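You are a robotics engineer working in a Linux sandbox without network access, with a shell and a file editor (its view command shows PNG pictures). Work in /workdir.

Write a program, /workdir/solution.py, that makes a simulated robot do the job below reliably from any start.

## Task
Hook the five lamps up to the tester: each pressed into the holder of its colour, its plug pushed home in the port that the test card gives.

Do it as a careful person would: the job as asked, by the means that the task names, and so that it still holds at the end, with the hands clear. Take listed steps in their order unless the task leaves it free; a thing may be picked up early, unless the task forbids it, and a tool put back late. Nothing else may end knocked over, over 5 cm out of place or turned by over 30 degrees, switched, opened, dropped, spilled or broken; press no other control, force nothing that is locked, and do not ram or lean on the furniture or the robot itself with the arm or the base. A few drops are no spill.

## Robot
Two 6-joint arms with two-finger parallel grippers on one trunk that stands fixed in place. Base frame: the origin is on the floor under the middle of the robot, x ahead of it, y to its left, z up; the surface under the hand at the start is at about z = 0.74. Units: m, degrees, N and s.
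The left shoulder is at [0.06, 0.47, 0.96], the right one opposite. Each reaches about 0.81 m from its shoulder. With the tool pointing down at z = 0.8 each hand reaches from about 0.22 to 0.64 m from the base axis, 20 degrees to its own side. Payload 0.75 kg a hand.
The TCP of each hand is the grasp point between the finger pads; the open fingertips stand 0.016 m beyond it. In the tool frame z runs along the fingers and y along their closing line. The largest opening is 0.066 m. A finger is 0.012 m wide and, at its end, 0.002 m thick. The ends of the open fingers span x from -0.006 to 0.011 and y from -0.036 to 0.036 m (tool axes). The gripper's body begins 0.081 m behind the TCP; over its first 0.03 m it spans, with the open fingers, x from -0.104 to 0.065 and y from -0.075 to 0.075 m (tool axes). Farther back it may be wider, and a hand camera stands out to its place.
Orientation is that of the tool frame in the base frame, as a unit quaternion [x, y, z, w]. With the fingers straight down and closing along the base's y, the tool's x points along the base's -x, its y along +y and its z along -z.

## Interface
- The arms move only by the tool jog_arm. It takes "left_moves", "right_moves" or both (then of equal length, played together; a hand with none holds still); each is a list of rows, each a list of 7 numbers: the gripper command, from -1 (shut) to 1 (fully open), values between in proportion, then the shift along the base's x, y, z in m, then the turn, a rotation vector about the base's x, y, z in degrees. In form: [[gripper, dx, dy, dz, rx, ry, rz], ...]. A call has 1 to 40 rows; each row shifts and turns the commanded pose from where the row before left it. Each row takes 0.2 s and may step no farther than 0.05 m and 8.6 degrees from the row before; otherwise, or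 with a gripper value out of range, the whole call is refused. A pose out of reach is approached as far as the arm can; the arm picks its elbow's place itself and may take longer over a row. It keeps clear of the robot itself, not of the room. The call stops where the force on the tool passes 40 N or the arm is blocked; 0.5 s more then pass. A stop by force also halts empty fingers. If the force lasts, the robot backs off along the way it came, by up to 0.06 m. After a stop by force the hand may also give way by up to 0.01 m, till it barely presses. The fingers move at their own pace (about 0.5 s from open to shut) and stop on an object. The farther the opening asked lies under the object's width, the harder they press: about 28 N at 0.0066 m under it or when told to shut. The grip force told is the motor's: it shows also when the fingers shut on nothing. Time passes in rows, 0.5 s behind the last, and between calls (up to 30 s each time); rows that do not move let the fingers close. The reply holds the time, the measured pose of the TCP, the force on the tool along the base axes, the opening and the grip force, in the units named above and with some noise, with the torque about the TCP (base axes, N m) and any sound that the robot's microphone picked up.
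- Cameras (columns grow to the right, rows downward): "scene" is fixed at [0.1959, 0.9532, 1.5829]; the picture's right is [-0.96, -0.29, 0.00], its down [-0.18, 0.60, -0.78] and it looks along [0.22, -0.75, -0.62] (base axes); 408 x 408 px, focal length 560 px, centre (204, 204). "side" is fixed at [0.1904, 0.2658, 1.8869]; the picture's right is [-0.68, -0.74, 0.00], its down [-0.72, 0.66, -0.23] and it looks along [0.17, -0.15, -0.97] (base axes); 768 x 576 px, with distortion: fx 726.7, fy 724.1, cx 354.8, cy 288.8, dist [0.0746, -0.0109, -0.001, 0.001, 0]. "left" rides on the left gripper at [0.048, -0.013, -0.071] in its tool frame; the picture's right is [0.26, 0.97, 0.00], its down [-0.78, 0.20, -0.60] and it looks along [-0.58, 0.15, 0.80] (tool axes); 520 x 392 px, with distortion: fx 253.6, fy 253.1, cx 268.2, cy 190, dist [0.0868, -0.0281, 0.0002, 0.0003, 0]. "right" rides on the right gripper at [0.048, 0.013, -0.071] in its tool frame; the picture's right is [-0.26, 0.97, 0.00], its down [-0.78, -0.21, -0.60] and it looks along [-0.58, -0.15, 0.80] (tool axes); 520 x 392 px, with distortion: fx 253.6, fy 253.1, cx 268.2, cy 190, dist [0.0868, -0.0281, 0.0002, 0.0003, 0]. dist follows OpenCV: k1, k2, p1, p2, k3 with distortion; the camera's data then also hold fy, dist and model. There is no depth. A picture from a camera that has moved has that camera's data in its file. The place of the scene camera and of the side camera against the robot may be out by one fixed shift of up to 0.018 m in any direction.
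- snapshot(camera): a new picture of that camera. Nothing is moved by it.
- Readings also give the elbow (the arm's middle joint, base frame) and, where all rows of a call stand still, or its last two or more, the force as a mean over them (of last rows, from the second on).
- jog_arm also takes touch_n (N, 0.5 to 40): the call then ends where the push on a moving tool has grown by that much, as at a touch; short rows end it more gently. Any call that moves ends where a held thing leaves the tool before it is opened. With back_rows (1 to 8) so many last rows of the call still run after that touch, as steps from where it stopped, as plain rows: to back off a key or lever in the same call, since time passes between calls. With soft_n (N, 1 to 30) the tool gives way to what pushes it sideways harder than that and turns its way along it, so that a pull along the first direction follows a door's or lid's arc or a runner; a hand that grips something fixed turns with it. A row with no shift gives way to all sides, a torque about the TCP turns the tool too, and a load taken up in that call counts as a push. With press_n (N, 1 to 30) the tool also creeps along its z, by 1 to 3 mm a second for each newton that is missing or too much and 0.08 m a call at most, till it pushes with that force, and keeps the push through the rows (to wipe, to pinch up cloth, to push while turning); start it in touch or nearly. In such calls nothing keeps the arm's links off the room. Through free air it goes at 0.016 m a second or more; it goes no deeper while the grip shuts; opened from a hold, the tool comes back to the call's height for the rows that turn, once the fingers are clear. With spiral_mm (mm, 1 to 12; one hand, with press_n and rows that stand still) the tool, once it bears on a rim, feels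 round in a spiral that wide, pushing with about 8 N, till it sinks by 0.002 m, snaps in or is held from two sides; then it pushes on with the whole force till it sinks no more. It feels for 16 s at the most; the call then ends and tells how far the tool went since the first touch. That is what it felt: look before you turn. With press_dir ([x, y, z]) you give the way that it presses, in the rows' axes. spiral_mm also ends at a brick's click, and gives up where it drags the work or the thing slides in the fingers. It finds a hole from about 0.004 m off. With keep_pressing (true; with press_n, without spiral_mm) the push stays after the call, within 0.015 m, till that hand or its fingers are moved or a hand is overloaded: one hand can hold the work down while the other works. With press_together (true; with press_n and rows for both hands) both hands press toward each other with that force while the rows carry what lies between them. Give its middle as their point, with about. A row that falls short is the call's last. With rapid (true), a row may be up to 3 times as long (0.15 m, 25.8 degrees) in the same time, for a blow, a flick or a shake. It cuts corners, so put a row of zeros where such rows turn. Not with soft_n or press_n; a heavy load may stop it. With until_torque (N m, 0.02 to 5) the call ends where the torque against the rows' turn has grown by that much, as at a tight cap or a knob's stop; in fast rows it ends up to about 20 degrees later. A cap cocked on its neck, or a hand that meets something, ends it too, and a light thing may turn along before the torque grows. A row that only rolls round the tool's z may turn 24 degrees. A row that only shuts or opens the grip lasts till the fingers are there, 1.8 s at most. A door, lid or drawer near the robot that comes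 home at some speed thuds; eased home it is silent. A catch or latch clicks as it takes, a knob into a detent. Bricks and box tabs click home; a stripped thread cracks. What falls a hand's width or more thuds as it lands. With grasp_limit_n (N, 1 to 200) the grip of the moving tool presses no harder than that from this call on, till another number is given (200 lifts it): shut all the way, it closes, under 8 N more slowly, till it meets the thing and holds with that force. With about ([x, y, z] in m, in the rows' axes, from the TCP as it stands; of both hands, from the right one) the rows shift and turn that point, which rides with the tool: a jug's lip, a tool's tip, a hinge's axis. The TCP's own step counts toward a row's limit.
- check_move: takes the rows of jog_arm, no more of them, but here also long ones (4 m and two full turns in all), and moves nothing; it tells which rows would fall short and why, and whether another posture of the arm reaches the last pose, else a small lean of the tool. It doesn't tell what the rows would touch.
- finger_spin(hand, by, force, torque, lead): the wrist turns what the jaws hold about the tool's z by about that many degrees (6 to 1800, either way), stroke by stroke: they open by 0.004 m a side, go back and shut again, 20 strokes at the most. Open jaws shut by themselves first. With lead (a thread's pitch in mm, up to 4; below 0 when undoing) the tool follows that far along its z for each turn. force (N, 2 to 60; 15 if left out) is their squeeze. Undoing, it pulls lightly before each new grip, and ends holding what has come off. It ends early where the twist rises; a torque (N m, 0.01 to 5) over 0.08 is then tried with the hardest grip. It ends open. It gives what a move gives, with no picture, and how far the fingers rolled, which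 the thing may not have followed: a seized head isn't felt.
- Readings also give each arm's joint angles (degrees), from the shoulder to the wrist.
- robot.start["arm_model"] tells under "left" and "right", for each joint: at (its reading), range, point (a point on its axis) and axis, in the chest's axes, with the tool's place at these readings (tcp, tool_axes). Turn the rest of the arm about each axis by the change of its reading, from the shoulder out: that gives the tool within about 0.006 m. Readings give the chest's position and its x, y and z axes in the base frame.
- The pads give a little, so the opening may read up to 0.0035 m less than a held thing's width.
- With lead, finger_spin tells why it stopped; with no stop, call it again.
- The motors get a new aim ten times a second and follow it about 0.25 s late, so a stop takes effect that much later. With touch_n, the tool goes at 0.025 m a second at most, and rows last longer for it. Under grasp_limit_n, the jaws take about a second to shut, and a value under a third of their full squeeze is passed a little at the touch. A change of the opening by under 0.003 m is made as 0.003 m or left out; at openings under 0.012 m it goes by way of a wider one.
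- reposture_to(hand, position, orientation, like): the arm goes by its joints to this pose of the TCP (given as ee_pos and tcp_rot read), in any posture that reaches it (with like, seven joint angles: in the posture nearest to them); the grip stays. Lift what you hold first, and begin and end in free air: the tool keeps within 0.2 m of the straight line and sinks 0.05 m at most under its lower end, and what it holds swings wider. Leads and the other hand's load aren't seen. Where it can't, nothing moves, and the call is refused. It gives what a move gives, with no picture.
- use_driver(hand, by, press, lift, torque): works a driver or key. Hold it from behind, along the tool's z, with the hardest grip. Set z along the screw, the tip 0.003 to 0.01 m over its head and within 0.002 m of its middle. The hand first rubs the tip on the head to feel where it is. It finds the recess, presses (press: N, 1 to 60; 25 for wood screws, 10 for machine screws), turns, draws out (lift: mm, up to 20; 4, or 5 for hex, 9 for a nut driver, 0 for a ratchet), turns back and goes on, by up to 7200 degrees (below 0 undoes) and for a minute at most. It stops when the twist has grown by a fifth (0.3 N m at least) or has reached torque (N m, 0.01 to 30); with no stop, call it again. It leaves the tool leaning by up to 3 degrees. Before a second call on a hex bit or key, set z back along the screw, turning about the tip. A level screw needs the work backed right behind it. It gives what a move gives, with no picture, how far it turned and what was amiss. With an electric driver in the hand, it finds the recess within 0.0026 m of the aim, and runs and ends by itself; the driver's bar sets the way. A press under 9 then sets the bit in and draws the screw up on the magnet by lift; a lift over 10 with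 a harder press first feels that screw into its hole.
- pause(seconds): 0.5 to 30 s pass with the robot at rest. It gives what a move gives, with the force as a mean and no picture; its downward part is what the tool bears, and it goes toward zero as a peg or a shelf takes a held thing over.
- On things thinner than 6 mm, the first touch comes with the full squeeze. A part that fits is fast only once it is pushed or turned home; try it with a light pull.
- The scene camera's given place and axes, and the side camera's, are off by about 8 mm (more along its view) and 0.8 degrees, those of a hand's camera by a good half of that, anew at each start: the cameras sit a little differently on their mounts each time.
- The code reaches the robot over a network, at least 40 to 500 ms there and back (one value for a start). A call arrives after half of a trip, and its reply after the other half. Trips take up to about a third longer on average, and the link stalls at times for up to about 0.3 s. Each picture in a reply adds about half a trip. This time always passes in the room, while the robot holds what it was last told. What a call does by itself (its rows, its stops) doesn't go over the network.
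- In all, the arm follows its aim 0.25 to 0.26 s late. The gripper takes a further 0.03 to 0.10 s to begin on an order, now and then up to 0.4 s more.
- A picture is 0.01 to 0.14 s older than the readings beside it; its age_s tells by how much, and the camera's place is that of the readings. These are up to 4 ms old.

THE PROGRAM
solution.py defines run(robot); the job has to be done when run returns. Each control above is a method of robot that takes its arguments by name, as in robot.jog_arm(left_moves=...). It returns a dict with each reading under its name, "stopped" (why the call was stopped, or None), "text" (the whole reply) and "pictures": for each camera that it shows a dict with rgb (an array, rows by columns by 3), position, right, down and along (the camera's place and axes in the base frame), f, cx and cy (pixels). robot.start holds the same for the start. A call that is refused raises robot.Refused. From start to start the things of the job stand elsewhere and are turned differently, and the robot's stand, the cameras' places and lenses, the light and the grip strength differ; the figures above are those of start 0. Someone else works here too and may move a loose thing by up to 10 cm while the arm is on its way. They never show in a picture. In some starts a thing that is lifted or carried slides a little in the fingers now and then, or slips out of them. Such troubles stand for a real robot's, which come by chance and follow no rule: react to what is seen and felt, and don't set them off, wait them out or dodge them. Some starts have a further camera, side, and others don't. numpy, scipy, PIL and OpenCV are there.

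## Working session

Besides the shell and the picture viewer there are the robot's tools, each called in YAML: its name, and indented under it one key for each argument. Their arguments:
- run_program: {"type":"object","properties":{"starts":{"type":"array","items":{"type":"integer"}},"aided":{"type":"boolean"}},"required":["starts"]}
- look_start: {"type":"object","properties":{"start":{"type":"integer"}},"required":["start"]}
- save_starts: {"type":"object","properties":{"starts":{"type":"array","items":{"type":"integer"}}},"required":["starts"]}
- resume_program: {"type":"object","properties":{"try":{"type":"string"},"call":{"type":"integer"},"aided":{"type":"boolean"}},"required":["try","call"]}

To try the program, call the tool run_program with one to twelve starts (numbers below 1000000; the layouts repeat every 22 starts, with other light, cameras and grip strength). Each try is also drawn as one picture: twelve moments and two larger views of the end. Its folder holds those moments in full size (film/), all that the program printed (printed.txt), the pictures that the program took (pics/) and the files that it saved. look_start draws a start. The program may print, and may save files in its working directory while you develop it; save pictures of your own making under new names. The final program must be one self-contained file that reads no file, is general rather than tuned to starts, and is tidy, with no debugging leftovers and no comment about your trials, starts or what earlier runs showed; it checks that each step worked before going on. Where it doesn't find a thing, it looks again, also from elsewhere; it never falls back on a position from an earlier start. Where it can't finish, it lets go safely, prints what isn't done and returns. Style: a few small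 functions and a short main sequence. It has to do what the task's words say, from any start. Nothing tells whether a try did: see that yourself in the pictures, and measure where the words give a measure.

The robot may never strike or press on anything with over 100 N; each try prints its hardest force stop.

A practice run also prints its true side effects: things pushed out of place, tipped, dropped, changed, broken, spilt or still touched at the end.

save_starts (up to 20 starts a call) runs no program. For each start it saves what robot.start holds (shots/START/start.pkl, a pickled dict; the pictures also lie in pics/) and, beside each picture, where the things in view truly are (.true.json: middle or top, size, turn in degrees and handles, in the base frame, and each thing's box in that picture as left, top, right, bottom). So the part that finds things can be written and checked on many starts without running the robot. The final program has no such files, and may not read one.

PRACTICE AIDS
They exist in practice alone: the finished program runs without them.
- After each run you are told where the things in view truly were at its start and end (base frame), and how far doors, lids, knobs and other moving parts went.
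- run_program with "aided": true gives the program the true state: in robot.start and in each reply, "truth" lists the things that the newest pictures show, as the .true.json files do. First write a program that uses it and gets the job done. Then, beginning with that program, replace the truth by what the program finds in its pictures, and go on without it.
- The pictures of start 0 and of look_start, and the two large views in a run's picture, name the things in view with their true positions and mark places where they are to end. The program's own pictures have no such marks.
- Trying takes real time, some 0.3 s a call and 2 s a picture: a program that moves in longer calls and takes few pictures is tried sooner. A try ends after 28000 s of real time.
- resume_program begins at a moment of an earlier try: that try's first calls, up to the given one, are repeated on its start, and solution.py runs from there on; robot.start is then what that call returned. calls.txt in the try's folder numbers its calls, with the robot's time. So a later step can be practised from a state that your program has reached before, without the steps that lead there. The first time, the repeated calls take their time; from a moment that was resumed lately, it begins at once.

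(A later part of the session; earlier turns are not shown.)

```bash
cd /workdir; ls; ls w; wc -l w/p*.py w/dev.py
```

```text
pics
runs
shots
solution.py
start0
w
w_old5
__pycache__
build.py
core.py
core_old.py
dev.py
dev_old.py
fit0.py
fits.pkl
gt.pkl
kin.py
lg.py
lk.py
log.txt
ls.py
lz.py
m1.png
m19.png
m2.png
m3.png
m41.png
mont.py
mounts.pkl
off.py
old.py
p1_see.py
p2_card.py
p3_arm.py
p4_job.py
shape.py
t10.py
t11.py
t12.py
t13.py
t14.py
t15.py
t16.py
t17.py
t18.py
t19.py
t2.py
t20.py
t21.py
t22.py
t23.py
t24.py
t25.py
t26.py
t27.py
t28.py
t29.py
t3.py
t30.py
t31.py
t32.py
t33.py
t34.py
t35.py
t36.py
t37.py
t38.py
t4.py
t5.py
t6.py
t7.py
t8.py
t9.py
tr.py
v.py
vv.py
  410 w/p1_see.py
   73 w/p2_card.py
  146 w/p3_arm.py
  447 w/p4_job.py
  112 w/dev.py
 1188 total
```

```bash
cd /workdir/w; cat p1_see.py
```

```text
"""Hooks five lamps up to the tester: each lamp into the holder of its colour, then its plug into the port on the card.

Everything is found with the hand cameras and measured anew by the hand that works on it, because the arms'
readings are only good locally. Poses are 4 x 4 matrices in the base frame. A lamp's or plug's own frame has
its origin where the pin leaves the body, and the pin points along x; a socket's frame is that of the thing at home in it.
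"""
import contextlib
import itertools

import cv2
import numpy as np
from scipy.optimize import linear_sum_assignment
from scipy.spatial.transform import Rotation

X, Y, Z = np.eye(3)
inv, norm = np.linalg.inv, np.linalg.norm

TABLE, RACK_TOP, TESTER_TOP, CLEAR = 0.74, 0.762, 0.795, 0.91
PITCH, LEAD = 0.048, 0.35
PAINT = {'orange': np.array([245, 150, 35.]), 'red': np.array([200, 40, 40.]), 'white': np.array([225, 232, 235.]),
         'blue': np.array([40, 90, 215.]), 'green': np.array([40, 160, 70.])}
PALEST = {'orange': 0.58, 'red': 0.4, 'blue': 0.48, 'green': 0.3}
CASE, TABLE_TOP = np.array([85, 98, 118.]), np.array([190, 185, 165.])
DARK, ANY = -np.ones(3), np.zeros(3)
FINGER_HULLS = [np.array([[0.0095, -0.001, 0.017], [-0.003, -0.001, 0.017], [-0.03, 0.006, -0.06], [0.0095, 0.003, 0.017], [0.0185, 0.023, -0.03], [0, 0.023, -0.06]]),
                np.array([[0.017, 0.019, -0.027], [0.017, 0.059, -0.027], [-0.03, 0.006, -0.06], [-0.03, 0.059, -0.04]])]


# ---------------------------------------------------------------- geometry

def pose(p=(0, 0, 0), R=np.eye(3)):
    M = np.eye(4)
    M[:3, :3], M[:3, 3] = R, p
    return M


def turn(axes, *degrees):
    return pose(R=Rotation.from_euler(axes, np.squeeze(degrees), degrees=True).as_matrix())


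def nudge(x):
    return pose(x[:3], Rotation.from_rotvec(x[3:]).as_matrix())


def gap(A, B):
    """The shift and the rotation vector (base axes) that lead from pose A to pose B."""
    return np.r_[B[:3, 3] - A[:3, 3], Rotation.from_matrix(B[:3, :3] @ A[:3, :3].T).as_rotvec()]


def apart(A, B):
    return norm(A[:3, 3] - B[:3, 3])


def place(M, points):
    return np.asarray(points) @ M[:3, :3].T + M[:3, 3]


def unit(v):
    return v / np.maximum(norm(v, axis=-1, keepdims=True), 1e-12)


def heading(v):
    return np.degrees(np.arctan2(v[1], v[0]))


def grid(*axes):
    return np.stack(np.meshgrid(*axes, indexing='ij'), -1)


def ramp(value, zero, one):
    return np.clip((value - zero) / (one - zero), 0, 1)


def leaning(yaw, tilt):
    """A tool that points down, with its tip tilted towards the heading yaw and its camera behind."""
    return turn('ZY', yaw, 180 - tilt)


def pointing(p, axis):
    """The pose at p whose x lies along the axis and whose y is level."""
    side = unit(np.cross(Z if abs(axis[2]) < 0.7 else X, axis))
    return pose(p, np.c_[axis, side, np.cross(axis, side)])


# ---------------------------------------------------------------- pictures

def sample(image, uv):
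    flat = np.ascontiguousarray(uv, np.float32).reshape(-1, 2)
    rows = np.resize(flat, (len(flat) // 1000 + 1, 1000, 2))
    values = cv2.remap(image, rows, None, cv2.INTER_LINEAR, borderMode=cv2.BORDER_REPLICATE)
    return values.reshape(-1, *image.shape[2:])[:len(flat)].reshape(uv.shape[:-1] + image.shape[2:])


def tint(colour):
    return PAINT[colour] - (TABLE_TOP if colour == 'white' else PAINT[colour].mean())


def likeness(rgb, colour):
    """How much colours look like a paint or like the tester's 'case', from 0 to 1."""
    grey = rgb.mean(-1)
    hue = rgb - grey[..., None]
    richness = norm(hue, axis=-1) / (grey + 5)
    if colour == 'case':
        return ramp((rgb[..., 2] - rgb[..., 0]) / (grey + 5), -0.03, 0.07) * ramp(richness, 0.55, 0.4) * ramp(grey, 160, 135) * ramp(grey, 40, 60)
    if colour == 'white':
        return ramp(richness, 0.25, 0.15) * ramp(grey, 110, 150)
    return ramp(unit(hue) @ unit(tint(colour)), 0.9, 0.96) * ramp(richness - PALEST[colour], 0, 0.2)


def camera_of(picture):
    return pose(picture['position'], Rotation.from_matrix(np.c_[picture['right'], picture['down'], picture['along']]).as_matrix())


class View:
    """A hand camera's picture, with the camera's pose and the part of it that the fingers leave free."""

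    def __init__(self, picture, camera):
        self.rgb = cv2.GaussianBlur(picture['rgb'].astype(np.float32), (0, 0), 0.7)
        self.camera, self.eye = camera, camera[:3, 3]
        self.f = np.array([picture['f'], picture.get('fy', picture['f'])])
        self.centre = np.array([picture['cx'], picture['cy']])
        self.dist = np.array(picture.get('dist', np.zeros(5)), float)
        self.free = np.ones(self.rgb.shape[:2], np.float32)
        self.free[:3] = self.free[-3:] = self.free[:, :3] = self.free[:, -3:] = 0

    def project(self, points):
        P = place(inv(self.camera), points)
        xy = P[..., :2] / np.maximum(P[..., 2:], 0.005)
        r2 = np.minimum((xy ** 2).sum(-1, keepdims=True), 2.5)
        k1, k2, p1, p2 = self.dist[:4]
        return (xy * (1 + k1 * r2 + k2 * r2 ** 2 + 2 * (xy @ [[p2], [p1]])) + r2 * [p2, p1]) * self.f + self.centre

    def hide(self, corners):
        cv2.fillConvexPoly(self.free, cv2.convexHull(self.project(corners).round().astype(np.int32)), 0)

    def expose(self):
        self.rgb *= np.clip(190 / np.percentile(self.rgb.mean(2)[self.free > 0], 88), 0.6, 1.6)

    def shows(self, colour):
        """The likeness of each pixel to a colour; hidden ones get a low value."""
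        return np.where(self.free > 0, likeness(self.rgb, colour), 0.2).astype(np.float32)

    def at(self, image, points):
        return sample(image, self.project(points))


# ---------------------------------------------------------------- fitting outlines

def edge(points, outward, contrast):
    """Outline samples: place, direction, outward direction, and the colour inside less that outside."""
    n = len(points) - 1
    return np.c_[(points[1:] + points[:-1]) / 2, unit(np.diff(points, axis=0)), np.broadcast_to(outward, (n, 3)), np.tile(unit(contrast), (n, 1))]


def line(a, b, outward, n, contrast):
    return edge(np.linspace(a, b, n + 1), outward, contrast)


def arc(centre, radius, a, b, n, contrast, span=180, outward=None):
    t = np.radians(np.linspace(-span, span, n + 1))
    d = np.outer(np.cos(t), a) + np.outer(np.sin(t), b)
    return edge(centre + radius / np.cos((t[1] - t[0]) / 2) * d, d[1:] + d[:-1] if outward is None else outward, contrast)


def outline(view, model, M):
    """The samples of a model at pose M, with their pixels, their normals and whether they are in sight."""
    E = model(place(inv(M), view.eye))
    uv, along, out = (view.project(place(M, E[:, :3] + d)) for d in (0, 1e-4 * E[:, 3:6], 1e-4 * E[:, 6:9]))
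    n = unit((along - uv)[:, ::-1] * [1, -1])
    n *= np.where((n * (out - uv)).sum(1) < 0, -1, 1)[:, None]
    return E, uv, n, sample(view.free, uv) > 0.9


def strength(step, contrast):
    """How well a step in colour suits an edge's contrast; a contrast of zero is suited by any step."""
    return np.where(contrast.any(-1), (step * contrast).sum(-1), norm(3 * step - 2 * step.mean(-1, keepdims=True), axis=-1))


def search(view, model, guess, sigma):
    """The rough pose, as a nudge of the guess, at which the model's outline shows the most contrast."""
    rng = np.random.default_rng(0)
    x, spread = np.zeros(6), np.diag(sigma ** 2)
    shade = np.log(view.rgb + 15) * 60
    size = norm(sigma[:3]) * view.f[0] / max(apart(view.camera, guess), 0.05)
    for reach in np.geomspace(np.clip(size / 2, 3, 12), 2, 5):
        E, _, n, _ = outline(view, model, guess @ nudge(x))
        xs = rng.multivariate_normal(x, spread, 800)
        uv = view.project(place(guess, E[:, :3] @ Rotation.from_rotvec(xs[:, 3:]).as_matrix().transpose(0, 2, 1) + xs[:, None, :3]))
        score = sum(np.clip(strength(sample(shade, uv - k * n) - sample(shade, uv + k * n), E[:, 9:]), -20, 60) for k in (reach, reach / 3))
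        best = xs[np.argsort(-(score * sample(view.free, uv)).sum(1))[:40]]
        x, spread = best[:15].mean(0), 1.5 * np.cov(best.T)
    return x


def nearest_edges(view, uv, n, contrast, reach):
    """How far along its normal each sample's edge lies in the picture (pixels), and how steep it is."""
    s = np.arange(-reach - 1, reach + 1.01, 0.5)
    profile = sample(view.rgb, uv[:, None] + s[:, None] * n[:, None])
    slope = strength(profile[:, :-2] - profile[:, 2:], contrast[:, None])
    a, b, c = slope[:, :-2], slope[:, 1:-1], slope[:, 2:]
    merit = np.where((b >= a) & (b > c), np.minimum(b, 40) * np.exp(-0.5 * (s[2:-2] / reach) ** 2), 0)
    k, i = np.arange(len(uv)), merit.argmax(1)
    a, b, c = a[k, i], b[k, i], c[k, i]
    return s[2:-2][i] + 0.25 * (a - c) / np.minimum(a - 2 * b + c, -1e-6), b * (merit.max(1) > 0)


def refine(view, model, guess, sigma, x):
    """Draws the outline to the nearest edges. Gives the nudge and how many samples found theirs, of how many in sight."""
    for reach in (5, 3, 2, 2):
        E, uv, n, seen = outline(view, model, guess @ nudge(x))
        offset, slope = nearest_edges(view, uv, n, E[:, 9:], reach)
        found = uv + offset[:, None] * n
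        trust = np.minimum(slope / 25, 1) * (seen & (slope > 5))

        def miss(x):
            return ((view.project(place(guess @ nudge(x), E[:, :3])) - found) * n).sum(1)

        for _ in range(3):
            r = miss(x)
            J = np.stack([(miss(x + d) - r) / 1e-5 for d in 1e-5 * np.eye(6)], 1)
            w = trust / (1 + (5 * r / reach) ** 2)
            x = x - np.linalg.solve(J.T @ (J * w[:, None]) + np.diag(sigma ** -2), J.T @ (w * r) + x / sigma ** 2)
    return x, int(((trust > 0) & (abs(miss(x)) < 1.2)).sum()), int(seen.sum())


def fit(view, model, guess, sigma, least=0.5):
    """Lays a model's outline on the picture's edges; sigma is the doubt about the guess (mm and degrees, in its own axes).
    Gives the pose, or None if less than the least share of the outline finds an edge, and that share."""
    sigma = np.r_[np.divide(sigma[:3], 1000), np.radians(sigma[3:])]
    results = [refine(view, model, guess, sigma, x) for x in (np.zeros(6), search(view, model, guess, sigma))]
    x, hits, seen = max(results, key=lambda result: result[1] - norm(result[0] / sigma) ** 2)
    return guess @ nudge(x) if hits >= max(least * seen, 20) else None, hits / (seen + 5)


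def finger_model(opening, origin):
    parts = []
    for s in (-1, 1):
        a, b = np.array([[0.0085, s * (opening / 2 + 0.0006), 0.016], [-0.0016, s * (opening / 2 + 0.0003), 0.0152]]) - origin
        parts += [line(a, b, [0, -s, 1], 8, DARK), line(a, a + [0.0059, s * 0.0136, -0.03], X, 25, DARK),
                  line(b, b + [-0.018, s * 0.005, -0.05], [-1, -s, 0], 25, DARK)]
    return lambda eye: np.vstack(parts)


# ---------------------------------------------------------------- the tester

def holder(k):
    """The k-th holder from the left in the tester's frame: the middle of its top, x to its back and y to the left."""
    return pose([0, (2 - k) * PITCH, 0.0016]) @ turn('Y', 90)


def port(k):
    return pose([-0.0565, (2 - k) * PITCH, -0.0288])


def tester_model(colours):
    parts = [line([-0.056, -0.125, -0.0542], [-0.056, 0.125, -0.0542], [-1, 0, -1], 60, DARK),
             line([0.0544, -0.125, -0.001], [0.0544, 0.125, -0.001], [1, 0, 1], 30, DARK)]
    for k, colour in enumerate(colours):
        middle = (2 - k) * PITCH * Y
        parts += [arc(middle, 0.01805, X, Y, 28, PAINT[colour] - CASE), arc(middle + 0.0004 * Z, 0.00425, X, Y, 8, DARK)]
    ports = [arc(place(port(k), 0.0011 * X), radius, Y, Z, 12, shade) for k in range(5) for radius, shade in ((0.00296, DARK), (0.00416, -DARK))]

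    def model(eye):
        ends = [line([-0.05, s * 0.1292, -0.001], [0.05, s * 0.1292, -0.001], s * Y, 12, DARK) for s in (-1, 1) if s * eye[1] < 0.12]
        return np.vstack(parts + ends + (ports if eye[0] < -0.1 and eye[2] < 0.15 else []))
    return model


def disc_points(k):
    return arc(holder(k)[:3, 3], 0.013, X, Y, 6, ANY)[:, :3]


def spot_tester(view, colours=None):
    """The pose at which five discs in a row show on the case, and their colours; None if there is none."""
    paints = {colour: view.shows(colour) for colour in PAINT}
    discs = [paints[colour] for colour in colours] if colours else [np.max(list(paints.values()), 0)] * 5
    case, between = view.shows('case'), grid([-0.017, 0.017], PITCH * np.arange(-2.5, 3), [0]).reshape(-1, 3)
    spots = grid(np.arange(0.28, 0.72, 0.004), np.arange(-0.36, 0.36, 0.004), TESTER_TOP + np.array([-0.01, 0, 0.01])).reshape(-1, 1, 3)
    spots = spots[view.at(cv2.blur(case, (25, 25)), spots)[:, 0] > 0.15]
    best, M = 0.25, None
    for yaw in range(-45, 46, 3) if len(spots) else ():
        R = turn('Z', yaw)
        rings = np.array([view.at(discs[k], spots + place(R, disc_points(k))).mean(1) for k in range(5)])
        score = np.sqrt(rings.mean(0) * rings.min(0)) * view.at(case, spots + place(R, between)).mean(1)
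        if score.max() > best:
            best, M = score.max(), pose(spots[score.argmax(), 0]) @ R
    if M is None or colours:
        return M, colours
    match = np.array([[view.at(paints[colour], place(M, disc_points(k))).mean() for colour in PAINT] for k in range(5)])
    rows, order = linear_sum_assignment(-match)
    return (M, [list(PAINT)[i] for i in order]) if match[rows, order].min() > 0.45 else (None, None)


# ---------------------------------------------------------------- lamps and plugs

class Thing:
    """A lamp or a plug. PAINTED, BLACK and their surroundings are points with z towards the camera."""

    def __init__(self, colour):
        self.colour, self.name = colour, f'{colour} {type(self).__name__.lower()}'
        self.pose = self.seat = self.home = None
        self.done, self.decoys = False, []

    def looks(self, view, spots, axis, paint):
        """How well the picture suits this thing with its painted part at each of the spots."""
        towards = view.eye - spots
        up = unit(towards - np.outer(towards @ axis, axis))
        frames = np.stack([np.broadcast_to(axis, up.shape), np.cross(up, axis), up], 1)

        def values(image, points):
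            return view.at(image, spots[:, None] + (points - self.MIDDLE).reshape(-1, 3) @ frames)
        painted, beside = values(view.rgb, self.PAINTED).mean(1, keepdims=True), values(view.rgb, self.BY_PAINTED)
        distinct = ramp(norm(beside - painted, axis=2), 10, 30) * ramp(beside.max(2), 40, 70)
        dark = ramp(values(view.rgb, self.BLACK).mean((1, 2)) / (values(view.rgb, self.BY_BLACK).mean((1, 2)) + 1), 0.85, 0.3)
        alike = values(paint, self.PAINTED).mean(1) - 0.8 * (self.colour != 'white') * values(paint, self.BY_PAINTED).mean(1)
        return np.maximum(alike, 0) ** 2 * distinct.mean(1) ** 2 * dark * values(view.free, self.BLACK).min(1)

    def candidates(self, view, allowed):
        """The likeliest poses of this thing in the picture, with their scores, best first."""
        paint, grey, found = view.shows(self.colour), view.rgb.mean(2), []
        black = ((grey < 0.6 * cv2.blur(grey, (31, 31))) * view.free).astype(np.float32)
        for level, axes in self.RESTS:
            spots = grid(np.arange(0.15, 0.75, 0.002), np.arange(-0.58, 0.58, 0.002), [level])[:, :, 0]
            by_black = cv2.dilate(view.at(black, spots), np.ones((23, 23))) > 0.5
            spots = spots[by_black & (view.at(cv2.blur(paint, (3, 3)), spots) > 0.7)]
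            spots = spots[allowed(spots, level)]
            if len(spots):
                scores = np.array([self.looks(view, spots, axis, paint) for axis in axes])
                for _ in range(3):
                    a, i = np.unravel_index(scores.argmax(), scores.shape)
                    found.append((scores[a, i], pointing(spots[i], axes[a]) @ pose(-self.MIDDLE)))
                    scores[:, norm(spots - spots[i], axis=1) < 0.02] = 0
        return sorted((item for item in found if item[0] > 0.2), key=lambda item: -item[0])

    def measure(self, view, guess, sigma, least=0.5):
        """This thing's pose near the guess, or None if its outline or its colour doesn't show there, and how well it fits."""
        M, share = fit(view, self.model, guess, sigma, least)
        if M is not None:
            skin = self.MIDDLE + 0.4 * self.WIDTH * unit(place(inv(M), view.eye) * [0, 1, 1]) + np.outer([-0.006, -0.002, 0.002], X)
            if likeness(view.at(view.rgb, place(M, skin)) * 1.3, self.colour).max() > 0.3:
                return M, share
        return None, 0

    def grip(self, angle, lying):
        """The tool's pose in this thing's frame, with the pads on its axis, or as much higher as the table demands."""
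        G = pose(self.STATION * X) @ leaning(0, angle) @ pose([-0.0025, 0, -0.01])
        up = np.sign(np.cos(np.radians(angle)))
        lowest = (up * place(G, [[0.011, 0, 0.018], [-0.006, 0, 0.018]])[:, 2]).min()
        return pose(lying * up * max(0.002 - self.WIDTH / 2 - lowest, 0) * Z) @ G


LEVEL_AXES = [turn('Z', yaw)[:3, 0] for yaw in range(0, 360, 12)]


class Lamp(Thing):
    WIDTH, PIN, STATION, OPENING, BEST_AIM = 0.021, 0.0137, -0.017, 0.045, [0, -0.7]
    ANGLES = {110: 0.15, 115: 0, 120: 0, 125: 0.03, 130: 0.08, 135: 0.15, 140: 0.25, 145: 0.4, 150: 0.6, 165: 50, 180: 50, 195: 50}
    MIDDLE = -0.029 * X
    PAINTED = grid([-0.033, -0.028], [-0.004, 0, 0.004], [0.005])
    BY_PAINTED = np.r_[grid([-0.034, -0.027], [-0.016, 0.016], [0]).reshape(-1, 3), [[-0.047, 0, 0]]]
    BLACK = grid([-0.015, -0.009, -0.004], [-0.006, 0, 0.006], [0.009])
    BY_BLACK = grid([-0.015, -0.006], [-0.016, 0.016], [0])
    RESTS = [(RACK_TOP + 0.029, [-Z]), (TESTER_TOP + 0.029, [-Z]), (TABLE + 0.0105, LEVEL_AXES), (TESTER_TOP + 0.0105, LEVEL_AXES)]

    def model(self, eye):
        body, dome, neck, crown = 0.0102, 0.00955, -0.02255 * X, -0.02755 * X
        a = unit(eye * [0, 1, 1])
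        b, half = np.cross(a, X), np.arccos(min(body / norm(eye[1:]), 1))
        parts = [arc(0 * X, body, a, b, 20, DARK, np.degrees(half), a + X), arc(neck, dome, a, b, 20, PAINT[self.colour], np.degrees(half), a + X)]
        for s in (-1, 1):
            d = a * np.cos(half) + s * b * np.sin(half)
            parts += [line(body * d, body * d + neck, d, 12, DARK), line(dome * d + neck, dome * d + crown, d, 4, tint(self.colour))]
        if eye[0] > 0.02:
            parts += [line(0.002 * X + 0.003 * d, 0.012 * X + 0.003 * d, d, 8, ANY) for d in (b, -b)]
            parts[0] = arc(0 * X, body, -a, b, 20, DARK, 180 - np.degrees(half))
        e = eye - crown
        k = min(dome / norm(e), 0.9)
        return np.vstack(parts + [arc(crown + k * k * e, dome * np.sqrt(1 - k * k), np.cross(unit(e), b), b, 24, tint(self.colour), 85)])


class Plug(Thing):
    WIDTH, PIN, STATION, OPENING, BEST_AIM = 0.012, 0.009, -0.015, 0.03, [0.5, 0.5]
    ANGLES = {20: 0.2, 25: 0.03, 30: 0, 35: 0.2, 40: 0.6, 10: 50, 0: 50, -15: 50, 170: 50, 180: 50, 195: 50, 210: 50}
    MIDDLE = -0.013 * X
    PAINTED = grid([-0.021, -0.016, -0.01, -0.005], [-0.003, 0.003], [0.004])
    BY_PAINTED = np.r_[grid([-0.02, -0.013, -0.006], [-0.013, 0.013], [0]).reshape(-1, 3), [[0.015, 0, 0], [0.019, 0, 0]]]
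    BLACK = np.r_[grid([-0.031, -0.034], [-0.0015, 0.0015], [0.001]).reshape(-1, 3), [[-0.039, 0, 0], [-0.043, 0, 0]]]
    BY_BLACK = grid([-0.04, -0.033], [-0.009, 0.009], [0])
    RESTS = [(TABLE + 0.006, LEVEL_AXES), (TESTER_TOP + 0.006, LEVEL_AXES)]

    def model(self, eye):
        half, rounding, pin, paint = np.array([0.0114, 0.0044, 0.0044]), 0.0015, 0.00225, ANY if self.colour == 'white' else tint(self.colour)
        eye, parts = eye - self.MIDDLE, []
        for d, corner in itertools.product(np.eye(3), itertools.product((-1, 1), repeat=3)):
            if d @ corner > 0 and (1 - d) @ (eye * corner > half) == 1:
                middle = (1 - d) * corner * half
                out = unit(np.cross(d, eye - middle))
                middle += rounding * out * np.sign(out @ middle)
                parts.append(line(middle - half * d, middle + half * d, middle, 16 if d[0] else 7, paint))
        up = unit(eye * [0, 1, 1])
        side = np.cross(X, up)
        for d in (side, -side):
            parts += [line(-0.013 * X + 0.0039 * d, -0.023 * X + 0.0025 * d, d, 10, DARK), line(0.013 * X + pin * d, 0.0205 * X + pin * d, d, 6, ANY)]
        parts.append(arc(0.0205 * X, pin, np.cross(unit(eye - 0.0205 * X), side), side, 6, ANY, 80))
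        if eye[0] < -0.013:
            parts.append(arc(-0.013 * X, 0.0039, up, side, 10, -PAINT[self.colour], 80, up + X))
        E = np.vstack(parts)
        spans = np.sort((np.array([-half, half])[:, None] - eye) / (E[:, :3] - eye + 1e-12), axis=0)
        E[:, :3] += self.MIDDLE
        return E[spans[0].max(1) > np.minimum(spans[1].min(1), 1)]
```

```bash
cd /workdir/w; cat p3_arm.py; cat dev.py
```

```text
# ---------------------------------------------------------------- the arms

class Setback(Exception):
    """A step that did not go as planned."""


def split(step, stride=0.03):
    n = int(max(norm(step[:3]) / stride, np.degrees(norm(step[3:])) / 8.4)) + 1
    return [step / n] * n


class Arm:
    JOINTS = [0, 1, 3, 4, 5, 6]
    LOW, HIGH = np.array([[-170, -95, 20, -150, 12, -165], [170, 62, 168, 150, 120, 165]])
    PLAY = np.radians([0.9, 2.2, 1.1])                  # how far friction lets a big joint's aim go to and fro without moving it
    GIVE = np.radians([0.5, 0.32, 0.38, 3, 0.65, 3])    # how far each joint gives for one N m

    def __init__(self, robot, side):
        self.robot, self.side = robot, side
        model, chest = robot.start['arm_model'][side], np.array(robot.start['chest position'])
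        self.zero = np.radians(model['at'])[self.JOINTS]
        self.points, self.axes = np.array(model['point'])[self.JOINTS] + chest, unit(np.array(model['axis'])[self.JOINTS])
        self.tool = pose(model['tcp'] + chest, Rotation.from_matrix(np.transpose(model['tool_axes'])).as_matrix())
        self.shoulder = self.points[1]
        self.grip, self.held, self.snapped = 1.0, None, False
        self.note(robot.start)
        self.mount = inv(self.pose) @ camera_of(robot.start['pictures'][side])
        self.true_mount = None
        self.rest = pose([0.3, 1.1 * self.shoulder[1], 1.0]) @ leaning(0, 0)

    def note(self, reply):
        def get(name):
            return np.array(reply[f'{self.side}_{name}'])
        self.pose = pose(get('ee_pos'), Rotation.from_quat(get('tcp_rot')).as_matrix())
        self.joints, self.opening = np.radians(get('joint angles'))[self.JOINTS], float(get('opening'))
        self.force = get('ft_force')
        self.snapped |= 'snap' in str(reply.get('heard'))

    def forward(self, q):
        """The tool's pose at these joint angles, and how it moves with each of them."""
        M, axes, points = np.eye(4), [], []
        for axis, point, R in zip(self.axes, self.points, Rotation.from_rotvec(self.axes * (q - self.zero)[:, None]).as_matrix()):
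            axes.append(M[:3, :3] @ axis)
            points.append(place(M, point))
            M = M @ pose(point - R @ point, R)
        M = M @ self.tool
        return M, np.r_[np.cross(axes, M[:3, 3] - np.array(points)).T, np.transpose(axes)]

    def jacobian(self):
        return self.forward(self.joints)[1]

    def solve(self, tools):
        """The joint angles for each of some tool poses, with the elbow up and the wrist bent down."""
        elbow, wrist = self.points[2], self.points[4]
        a, b = norm(elbow - self.shoulder), norm(wrist - elbow)

        def angles(d):
            r = np.clip(norm(d, axis=1), abs(a - b) + 0.001, a + b - 1e-9)
            return np.c_[np.arctan2(d[:, 1], d[:, 0]) * np.sign(self.axes[0, 2]),
                         -np.arcsin(unit(d)[:, 2]) - np.arccos((a * a + r * r - b * b) / (2 * a * r)), -np.arccos((a * a + b * b - r * r) / (2 * a * b))]
        turns = angles((tools @ inv(self.tool) @ np.r_[wrist, 1])[:, :3] - self.shoulder) - angles(wrist[None] - self.shoulder)
        R = Rotation.from_rotvec(turns[:, :1] * self.axes[0]) * Rotation.from_rotvec(turns[:, 1:] @ self.axes[1:3])
        straight, J = self.forward(np.r_[self.zero[:3], 0, 0, 0])
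        F = np.c_[J[3:, 3:5], np.cross(J[3:, 3], J[3:, 4])]
        return np.c_[self.zero[:3] + turns, Rotation.from_matrix(F.T @ R.inv().as_matrix() @ tools[:, :3, :3] @ straight[:3, :3].T @ F).as_euler('XYX')]

    def strain(self, tools):
        """A cost for each tool pose that grows towards the joints' limits and the singular postures; 1 at the edge of what works."""
        q = np.degrees(self.solve(tools))
        return np.exp(np.minimum(-np.minimum(q - self.LOW, self.HIGH - q) / 10, 5)).sum(1)

    def jog(self, steps):
        """Moves the aim by these steps: shifts, or shifts and turns."""
        rows = [[self.grip, *map(float, np.r_[step[:3], np.degrees(step[3:]), np.zeros(6 - len(step))])] for step in steps]
        for first in range(0, len(rows), 40):
            reply = self.robot.jog_arm(**{self.side + '_moves': rows[first:first + 40]})
            self.note(reply)
            if reply['stopped']:
                raise Setback(f'the {self.side} arm was stopped')

    def go(self, target, within=0.01):
        for _ in range(3):
            step = gap(self.pose, target)
            if norm(step[:3]) > within or np.degrees(norm(step[3:])) > 4:
                self.jog(split(step))

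    def run_up(self, way, straight):
        """Shifts that take up the play of each big joint in the sense in which it turns along the way, and then go straight along it."""
        turns = inv(self.jacobian())[:3, :3]
        rate = turns @ way
        sweep = np.linalg.solve(turns, np.sign(rate) * np.maximum(self.PLAY - straight * abs(rate), 0.004 * abs(rate)))
        return [share * sweep for share in (0.5, 0.3, 0.2)] + split(straight * way, 0.005)

    def step(self, step, run_up):
        """Makes a step by way of a run-up. After the same run-up the joints' friction leaves the tool the same way off its aim."""
        self.jog(split(step - np.r_[sum(run_up), np.zeros(len(step) - 3)]) + [0 * X] + run_up)

    def land(self, target, run_up, within):
        """Goes to a pose with some precision. Small turns are left out, because the arm makes them in jumps."""
        for _ in range(4):
            step = gap(self.pose, target)
            turned = np.degrees(norm(step[3:])) > 1.5
            if turned or norm(step[:3]) > within:
                self.step(step if turned else step[:3], run_up)
        return apart(self.pose, target)

    def travel(self, target, within=0.015):
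        """Goes to a pose above the things, turning as even joint motion would, which keeps the wrist from flipping."""
        up, over = (pose(max(CLEAR - M[2, 3], 0) * Z) @ M for M in (self.pose, target))
        start, end = self.solve(np.array([up, over]))
        way, swing = over[:3, 3] - up[:3, 3], np.degrees(abs(end - start))
        shares = np.linspace(0, 1, int(max(norm(way) / 0.03, swing.sum() / 14, swing.max() / 8)) + 2)[1:-1]
        path = [self.pose, up, *(pose(up[:3, 3] + t * way, self.forward(start + t * (end - start))[0][:3, :3]) for t in shares), over, target]
        self.jog([row for step in map(gap, path, path[1:]) if step.any() for row in split(step)])
        self.go(target, within)

    def give(self, push):
        """How far the joints give under a push; an aim that far beyond the tool makes the push a straight one."""
        tool, J = self.forward(self.joints)
        return gap(tool, self.forward(self.joints + self.GIVE * (push @ J[:3]))[0])

    def set_opening(self, opening):
        grip = float(np.clip(opening / 0.033 - 1, -1, 1))
        if grip != self.grip:
            self.grip = grip
            self.jog([np.zeros(6)])

    def look(self):
        picture = self.robot.snapshot(camera=self.side)['pictures'][self.side]
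        self.pose = camera_of(picture) @ inv(self.mount)
        if self.true_mount is None:
            self.calibrate(View(picture, camera_of(picture)))
        view = View(picture, self.pose @ (self.mount if self.true_mount is None else self.true_mount))
        for side, hull in itertools.product((-1, 1), FINGER_HULLS):
            view.hide(place(self.pose, (hull + [0, self.opening / 2, 0]) * [1, side, 1]))
        view.expose()
        return view

    def calibrate(self, view):
        """Finds where the camera truly sits on the gripper, from where the fingers show."""
        pivot = pose(self.mount[:3, 3])
        fingers, _ = fit(view, finger_model(self.opening, pivot[:3, 3]), self.pose @ pivot, [5, 5, 5, 0.25, 0.25, 0.25], 0.7)
        if fingers is not None:
            self.true_mount = pivot @ inv(fingers) @ view.camera
"""dev harness: logs steps, saves looks with overlays and resumable states"""
import sys, os, pickle, time, traceback, builtins
sys.path.insert(0,'/workdir/w')
import core
from core import *
np.set_printoptions(precision=3,suppress=True,linewidth=200)
class S: calls=0; t=0.0; depth=0; n=0; truth={}; view=None; LOG=None; last=None
def say(*a):
    if S.LOG is None: S.LOG=open('log.txt','w')
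    print(f'{S.calls:4d} {S.t:5.0f} '+' '*S.depth+' '.join(map(str,a)),file=S.LOG,flush=True)
def mm(g): return '['+' '.join(f'{v:.1f}' for v in np.r_[g[:3]*1000,np.degrees(g[3:])])+']'
def ps(M): return 'None' if M is None else f'({M[0,3]*1000:.0f},{M[1,3]*1000:.0f},{M[2,3]*1000:.0f} h{heading(M[:3,0]):.0f} e{np.degrees(np.arcsin(np.clip(M[2,0],-1,1))):.0f})'
def draw(view,model,M,im,z=1,bad=False):
    E,uv,n,seen=outline(view,model,M); off,st=nearest_edges(view,uv,n,E[:,9:],2)
    for p,s,o,t in zip(uv,seen,off,st):
        if s: cv2.circle(im,tuple(np.clip((p+.5)*z-.5,-99,9999).round().astype(int).tolist()),1,(255,0,255) if bad else (0,255,0) if abs(o)<1.2 and t>5 else (0,0,255),-1)
class Spy:
    def __init__(s,r): s.r=r; s.start=r.start; s.Refused=r.Refused
    def __getattr__(s,k):
        f=getattr(s.r,k)
        def g(**kw):
            r=f(**kw); S.calls+=1; S.t=r.get('time',S.t); S.last=r
            if k=='snapshot': S.truth={t['name']:t for t in r.get('truth',[])}; S.pic=r['pictures'][kw['camera']]
            extra=[l for l in r['text'].split('\n') if not l.startswith(('left_','right_','chest','time','left j','right j','stops so far'))] if k!='snapshot' else []
            if extra: say('   >',' | '.join(extra)[:260])
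            return r
        return g
def wrap(cls,name,pre=None,post=None):
    f=getattr(cls,name)
    def g(self,*a,**k):
        if pre: say(name,pre(self,*a,**k))
        S.depth+=1
        try: r=f(self,*a,**k)
        except Setback as e:
            if not hasattr(e,'told'): say('!! SETBACK',e); e.told=1
            raise
        finally: S.depth-=1
        if post:
            t=post(self,r,*a,**k)
            if t: say(name,'->',t)
        return r
    setattr(cls,name,g)
def flush():
    if S.view is not None: cv2.imwrite(f'looks/{S.n:03d}.jpg',S.view.im,[1,92])
def install():
    os.makedirs('looks',exist_ok=True)
    look=Arm.look
    def look2(self):
        flush(); S.n+=1; S.view=None; v=look(self); S.view=v
        v.im=cv2.resize((255*(np.clip(S.pic['rgb']/255.*v.rgb.mean()/S.pic['rgb'].mean(),0,1))**.8).astype(np.uint8)[...,::-1],None,fx=2,fy=2,interpolation=cv2.INTER_CUBIC)
        pickle.dump(dict(pic=S.pic,camera=v.camera,tool=self.pose,opening=self.opening,truth=S.truth,side=self.side),open(f'looks/{S.n:03d}.pkl','wb'))
        say(f'#{S.n} look',self.side,(self.pose[:3,3]*1000).round(),np.degrees(self.joints).round()); return v
    Arm.look=look2
    fit0=core.fit
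    def fit2(view,model,guess,sigma,least=0.5):
        M,share=fit0(view,model,guess,sigma,least)
        nm=getattr(getattr(model,'__self__',None),'name',model.__qualname__.split('_')[0])
        say('  fit',nm,f'{share:.2f}',ps(guess) if M is None else ps(M)+' d'+mm(gap(np.eye(4),inv(guess)@M)),'FAIL' if M is None else '')
        if hasattr(view,'im'): draw(view,model,guess if M is None else M,view.im,2,M is None)
        S.fits=getattr(S,'fits',[]); S.fits.append((S.n,nm,guess,sigma,M,share))
        return M,share
    core.fit=fit2
    mv=lambda m:f'{m.arm.side} cost {m.cost:.2f} angle {m.angle} rolls {np.degrees(np.arctan2(m.pick_roll[2,1],m.pick_roll[1,1])):.0f},{np.degrees(np.arctan2(m.put_roll[2,1],m.put_roll[1,1])):.0f} goal {ps(m.goal)}'
    def state(job,thing):
        if thing.done: return '(done) '+thing.name
        robots=[a.robot for a in job.arms]
        for a in job.arms: a.robot=None
        pickle.dump(job,open(f'state_{S.calls}.pkl','wb'))
        for a,r in zip(job.arms,robots): a.robot=r
        S.name=thing.name; return '=========== '+thing.name
    def tr(thing):
        t=S.truth.get(thing.colour+(' plate lamp' if isinstance(thing,Lamp) else ' lamp plug')); T=S.truth.get('lamp tester')
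        if not t: return ''
        s=f" true {t['centre']} tilt {t.get('tilt')}"
        if T: s+=f" rel {(place(inv(pose(T['centre'])@turn('Z',(T['yaw']+180)%180-90)),t['centre'])*1000).round()}"
        return s
    wrap(Job,'mount',state)
    wrap(Job,'find_tester',lambda j,*a:'',lambda j,r,*a:ps(j.tester)+str(j.colours))
    wrap(Job,'read_card',lambda j:'',lambda j,r:str({k:int(v) for k,v in r.items()}))
    wrap(Job,'survey',lambda j:'',lambda j,r:' '.join(t.name[0]+t.name[-4]+ps(t.pose) for t in j.things))
    wrap(Job,'order',None,lambda j,r,*a:str(r))
    wrap(Job,'find',lambda j,t:t.name,lambda j,r,t:ps(t.pose)+tr(t))
    wrap(Job,'plan',None,lambda j,r,*a:mv(r))
    wrap(Job,'approach',None,lambda j,r,*a:mv(r))
    def pk(j,r,t,m): S.held=m.arm.held; return f'opening {m.arm.opening} off {mm(gap(t.grip(m.angle,not upright(t.pose)),inv(m.arm.held)))}'
    wrap(Job,'pick',None,pk)
    wrap(Job,'see_held',None,lambda j,r,v,t,a:mm(gap(np.eye(4),inv(S.held)@a.held)))
    wrap(Job,'see_seated',None,lambda j,r,v,t:f'{t.name} {r and round(r*1000,1)} {tr(t)}')
    wrap(Job,'check',lambda j:'',lambda j,r:str([t.name for t in j.things if not t.done]))
    wrap(Job,'recover',lambda j,*a:''); wrap(Job,'set_down',lambda j,*a:'')
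    wrap(Arm,'land',None,lambda a,r,M,ru,w: f'off {mm(gap(a.pose,M))}')
    k0,j0=Job.push,Arm.jog
    def push(job,t,m,home):
        tr=[job.tip(t,m)*1000]; a=m.arm; q=np.degrees(a.joints).round(); slip=gap(np.eye(4),inv(S.held)@a.held)
        def jog(a,*x): j0(a,*x); tr.append(job.tip(t,m)*1000)
        Arm.jog=jog
        try: r=k0(job,t,m,home)
        finally: Arm.jog=j0
        S.pokes=getattr(S,'pokes',[]); S.pokes.append((S.calls,t.name,a.side,np.array(tr),r,a.snapped,q))
        f=lambda t:'({:.1f} {:.1f} {:.1f})'.format(*t)
        say('push','SNAP' if a.snapped else 'in' if r else 'FAIL',f'{4.5+2.5*(len(tr)-3)}N',f(tr[0]),f(tr[1]),' '.join(f'{t[0]:.0f}' for t in tr[2:-2]),f(tr[-2]) if len(tr)>3 else '',f'q{q[1]:.0f},{q[2]:.0f} slip {slip[0]*1000:.0f},{np.degrees(slip[4]):.0f}')
        return r
    Job.push=push
def main(robot,body=None):
    install(); t=time.process_time()
    try: (body or core.run)(Spy(robot))
    except Exception: say(traceback.format_exc()); print(traceback.format_exc()[-600:])
    flush(); pickle.dump(getattr(S,'fits',[]),open('fits.pkl','wb')); pickle.dump(getattr(S,'pokes',[]),open('pokes.pkl','wb')); say('cpu',round(time.process_time()-t))
def resume(robot,path):
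    job=pickle.load(open('/workdir/runs/'+path,'rb')); r=robot.pause(seconds=0.5)
    for a in job.arms: a.robot=robot; a.note(r)
    return job
```

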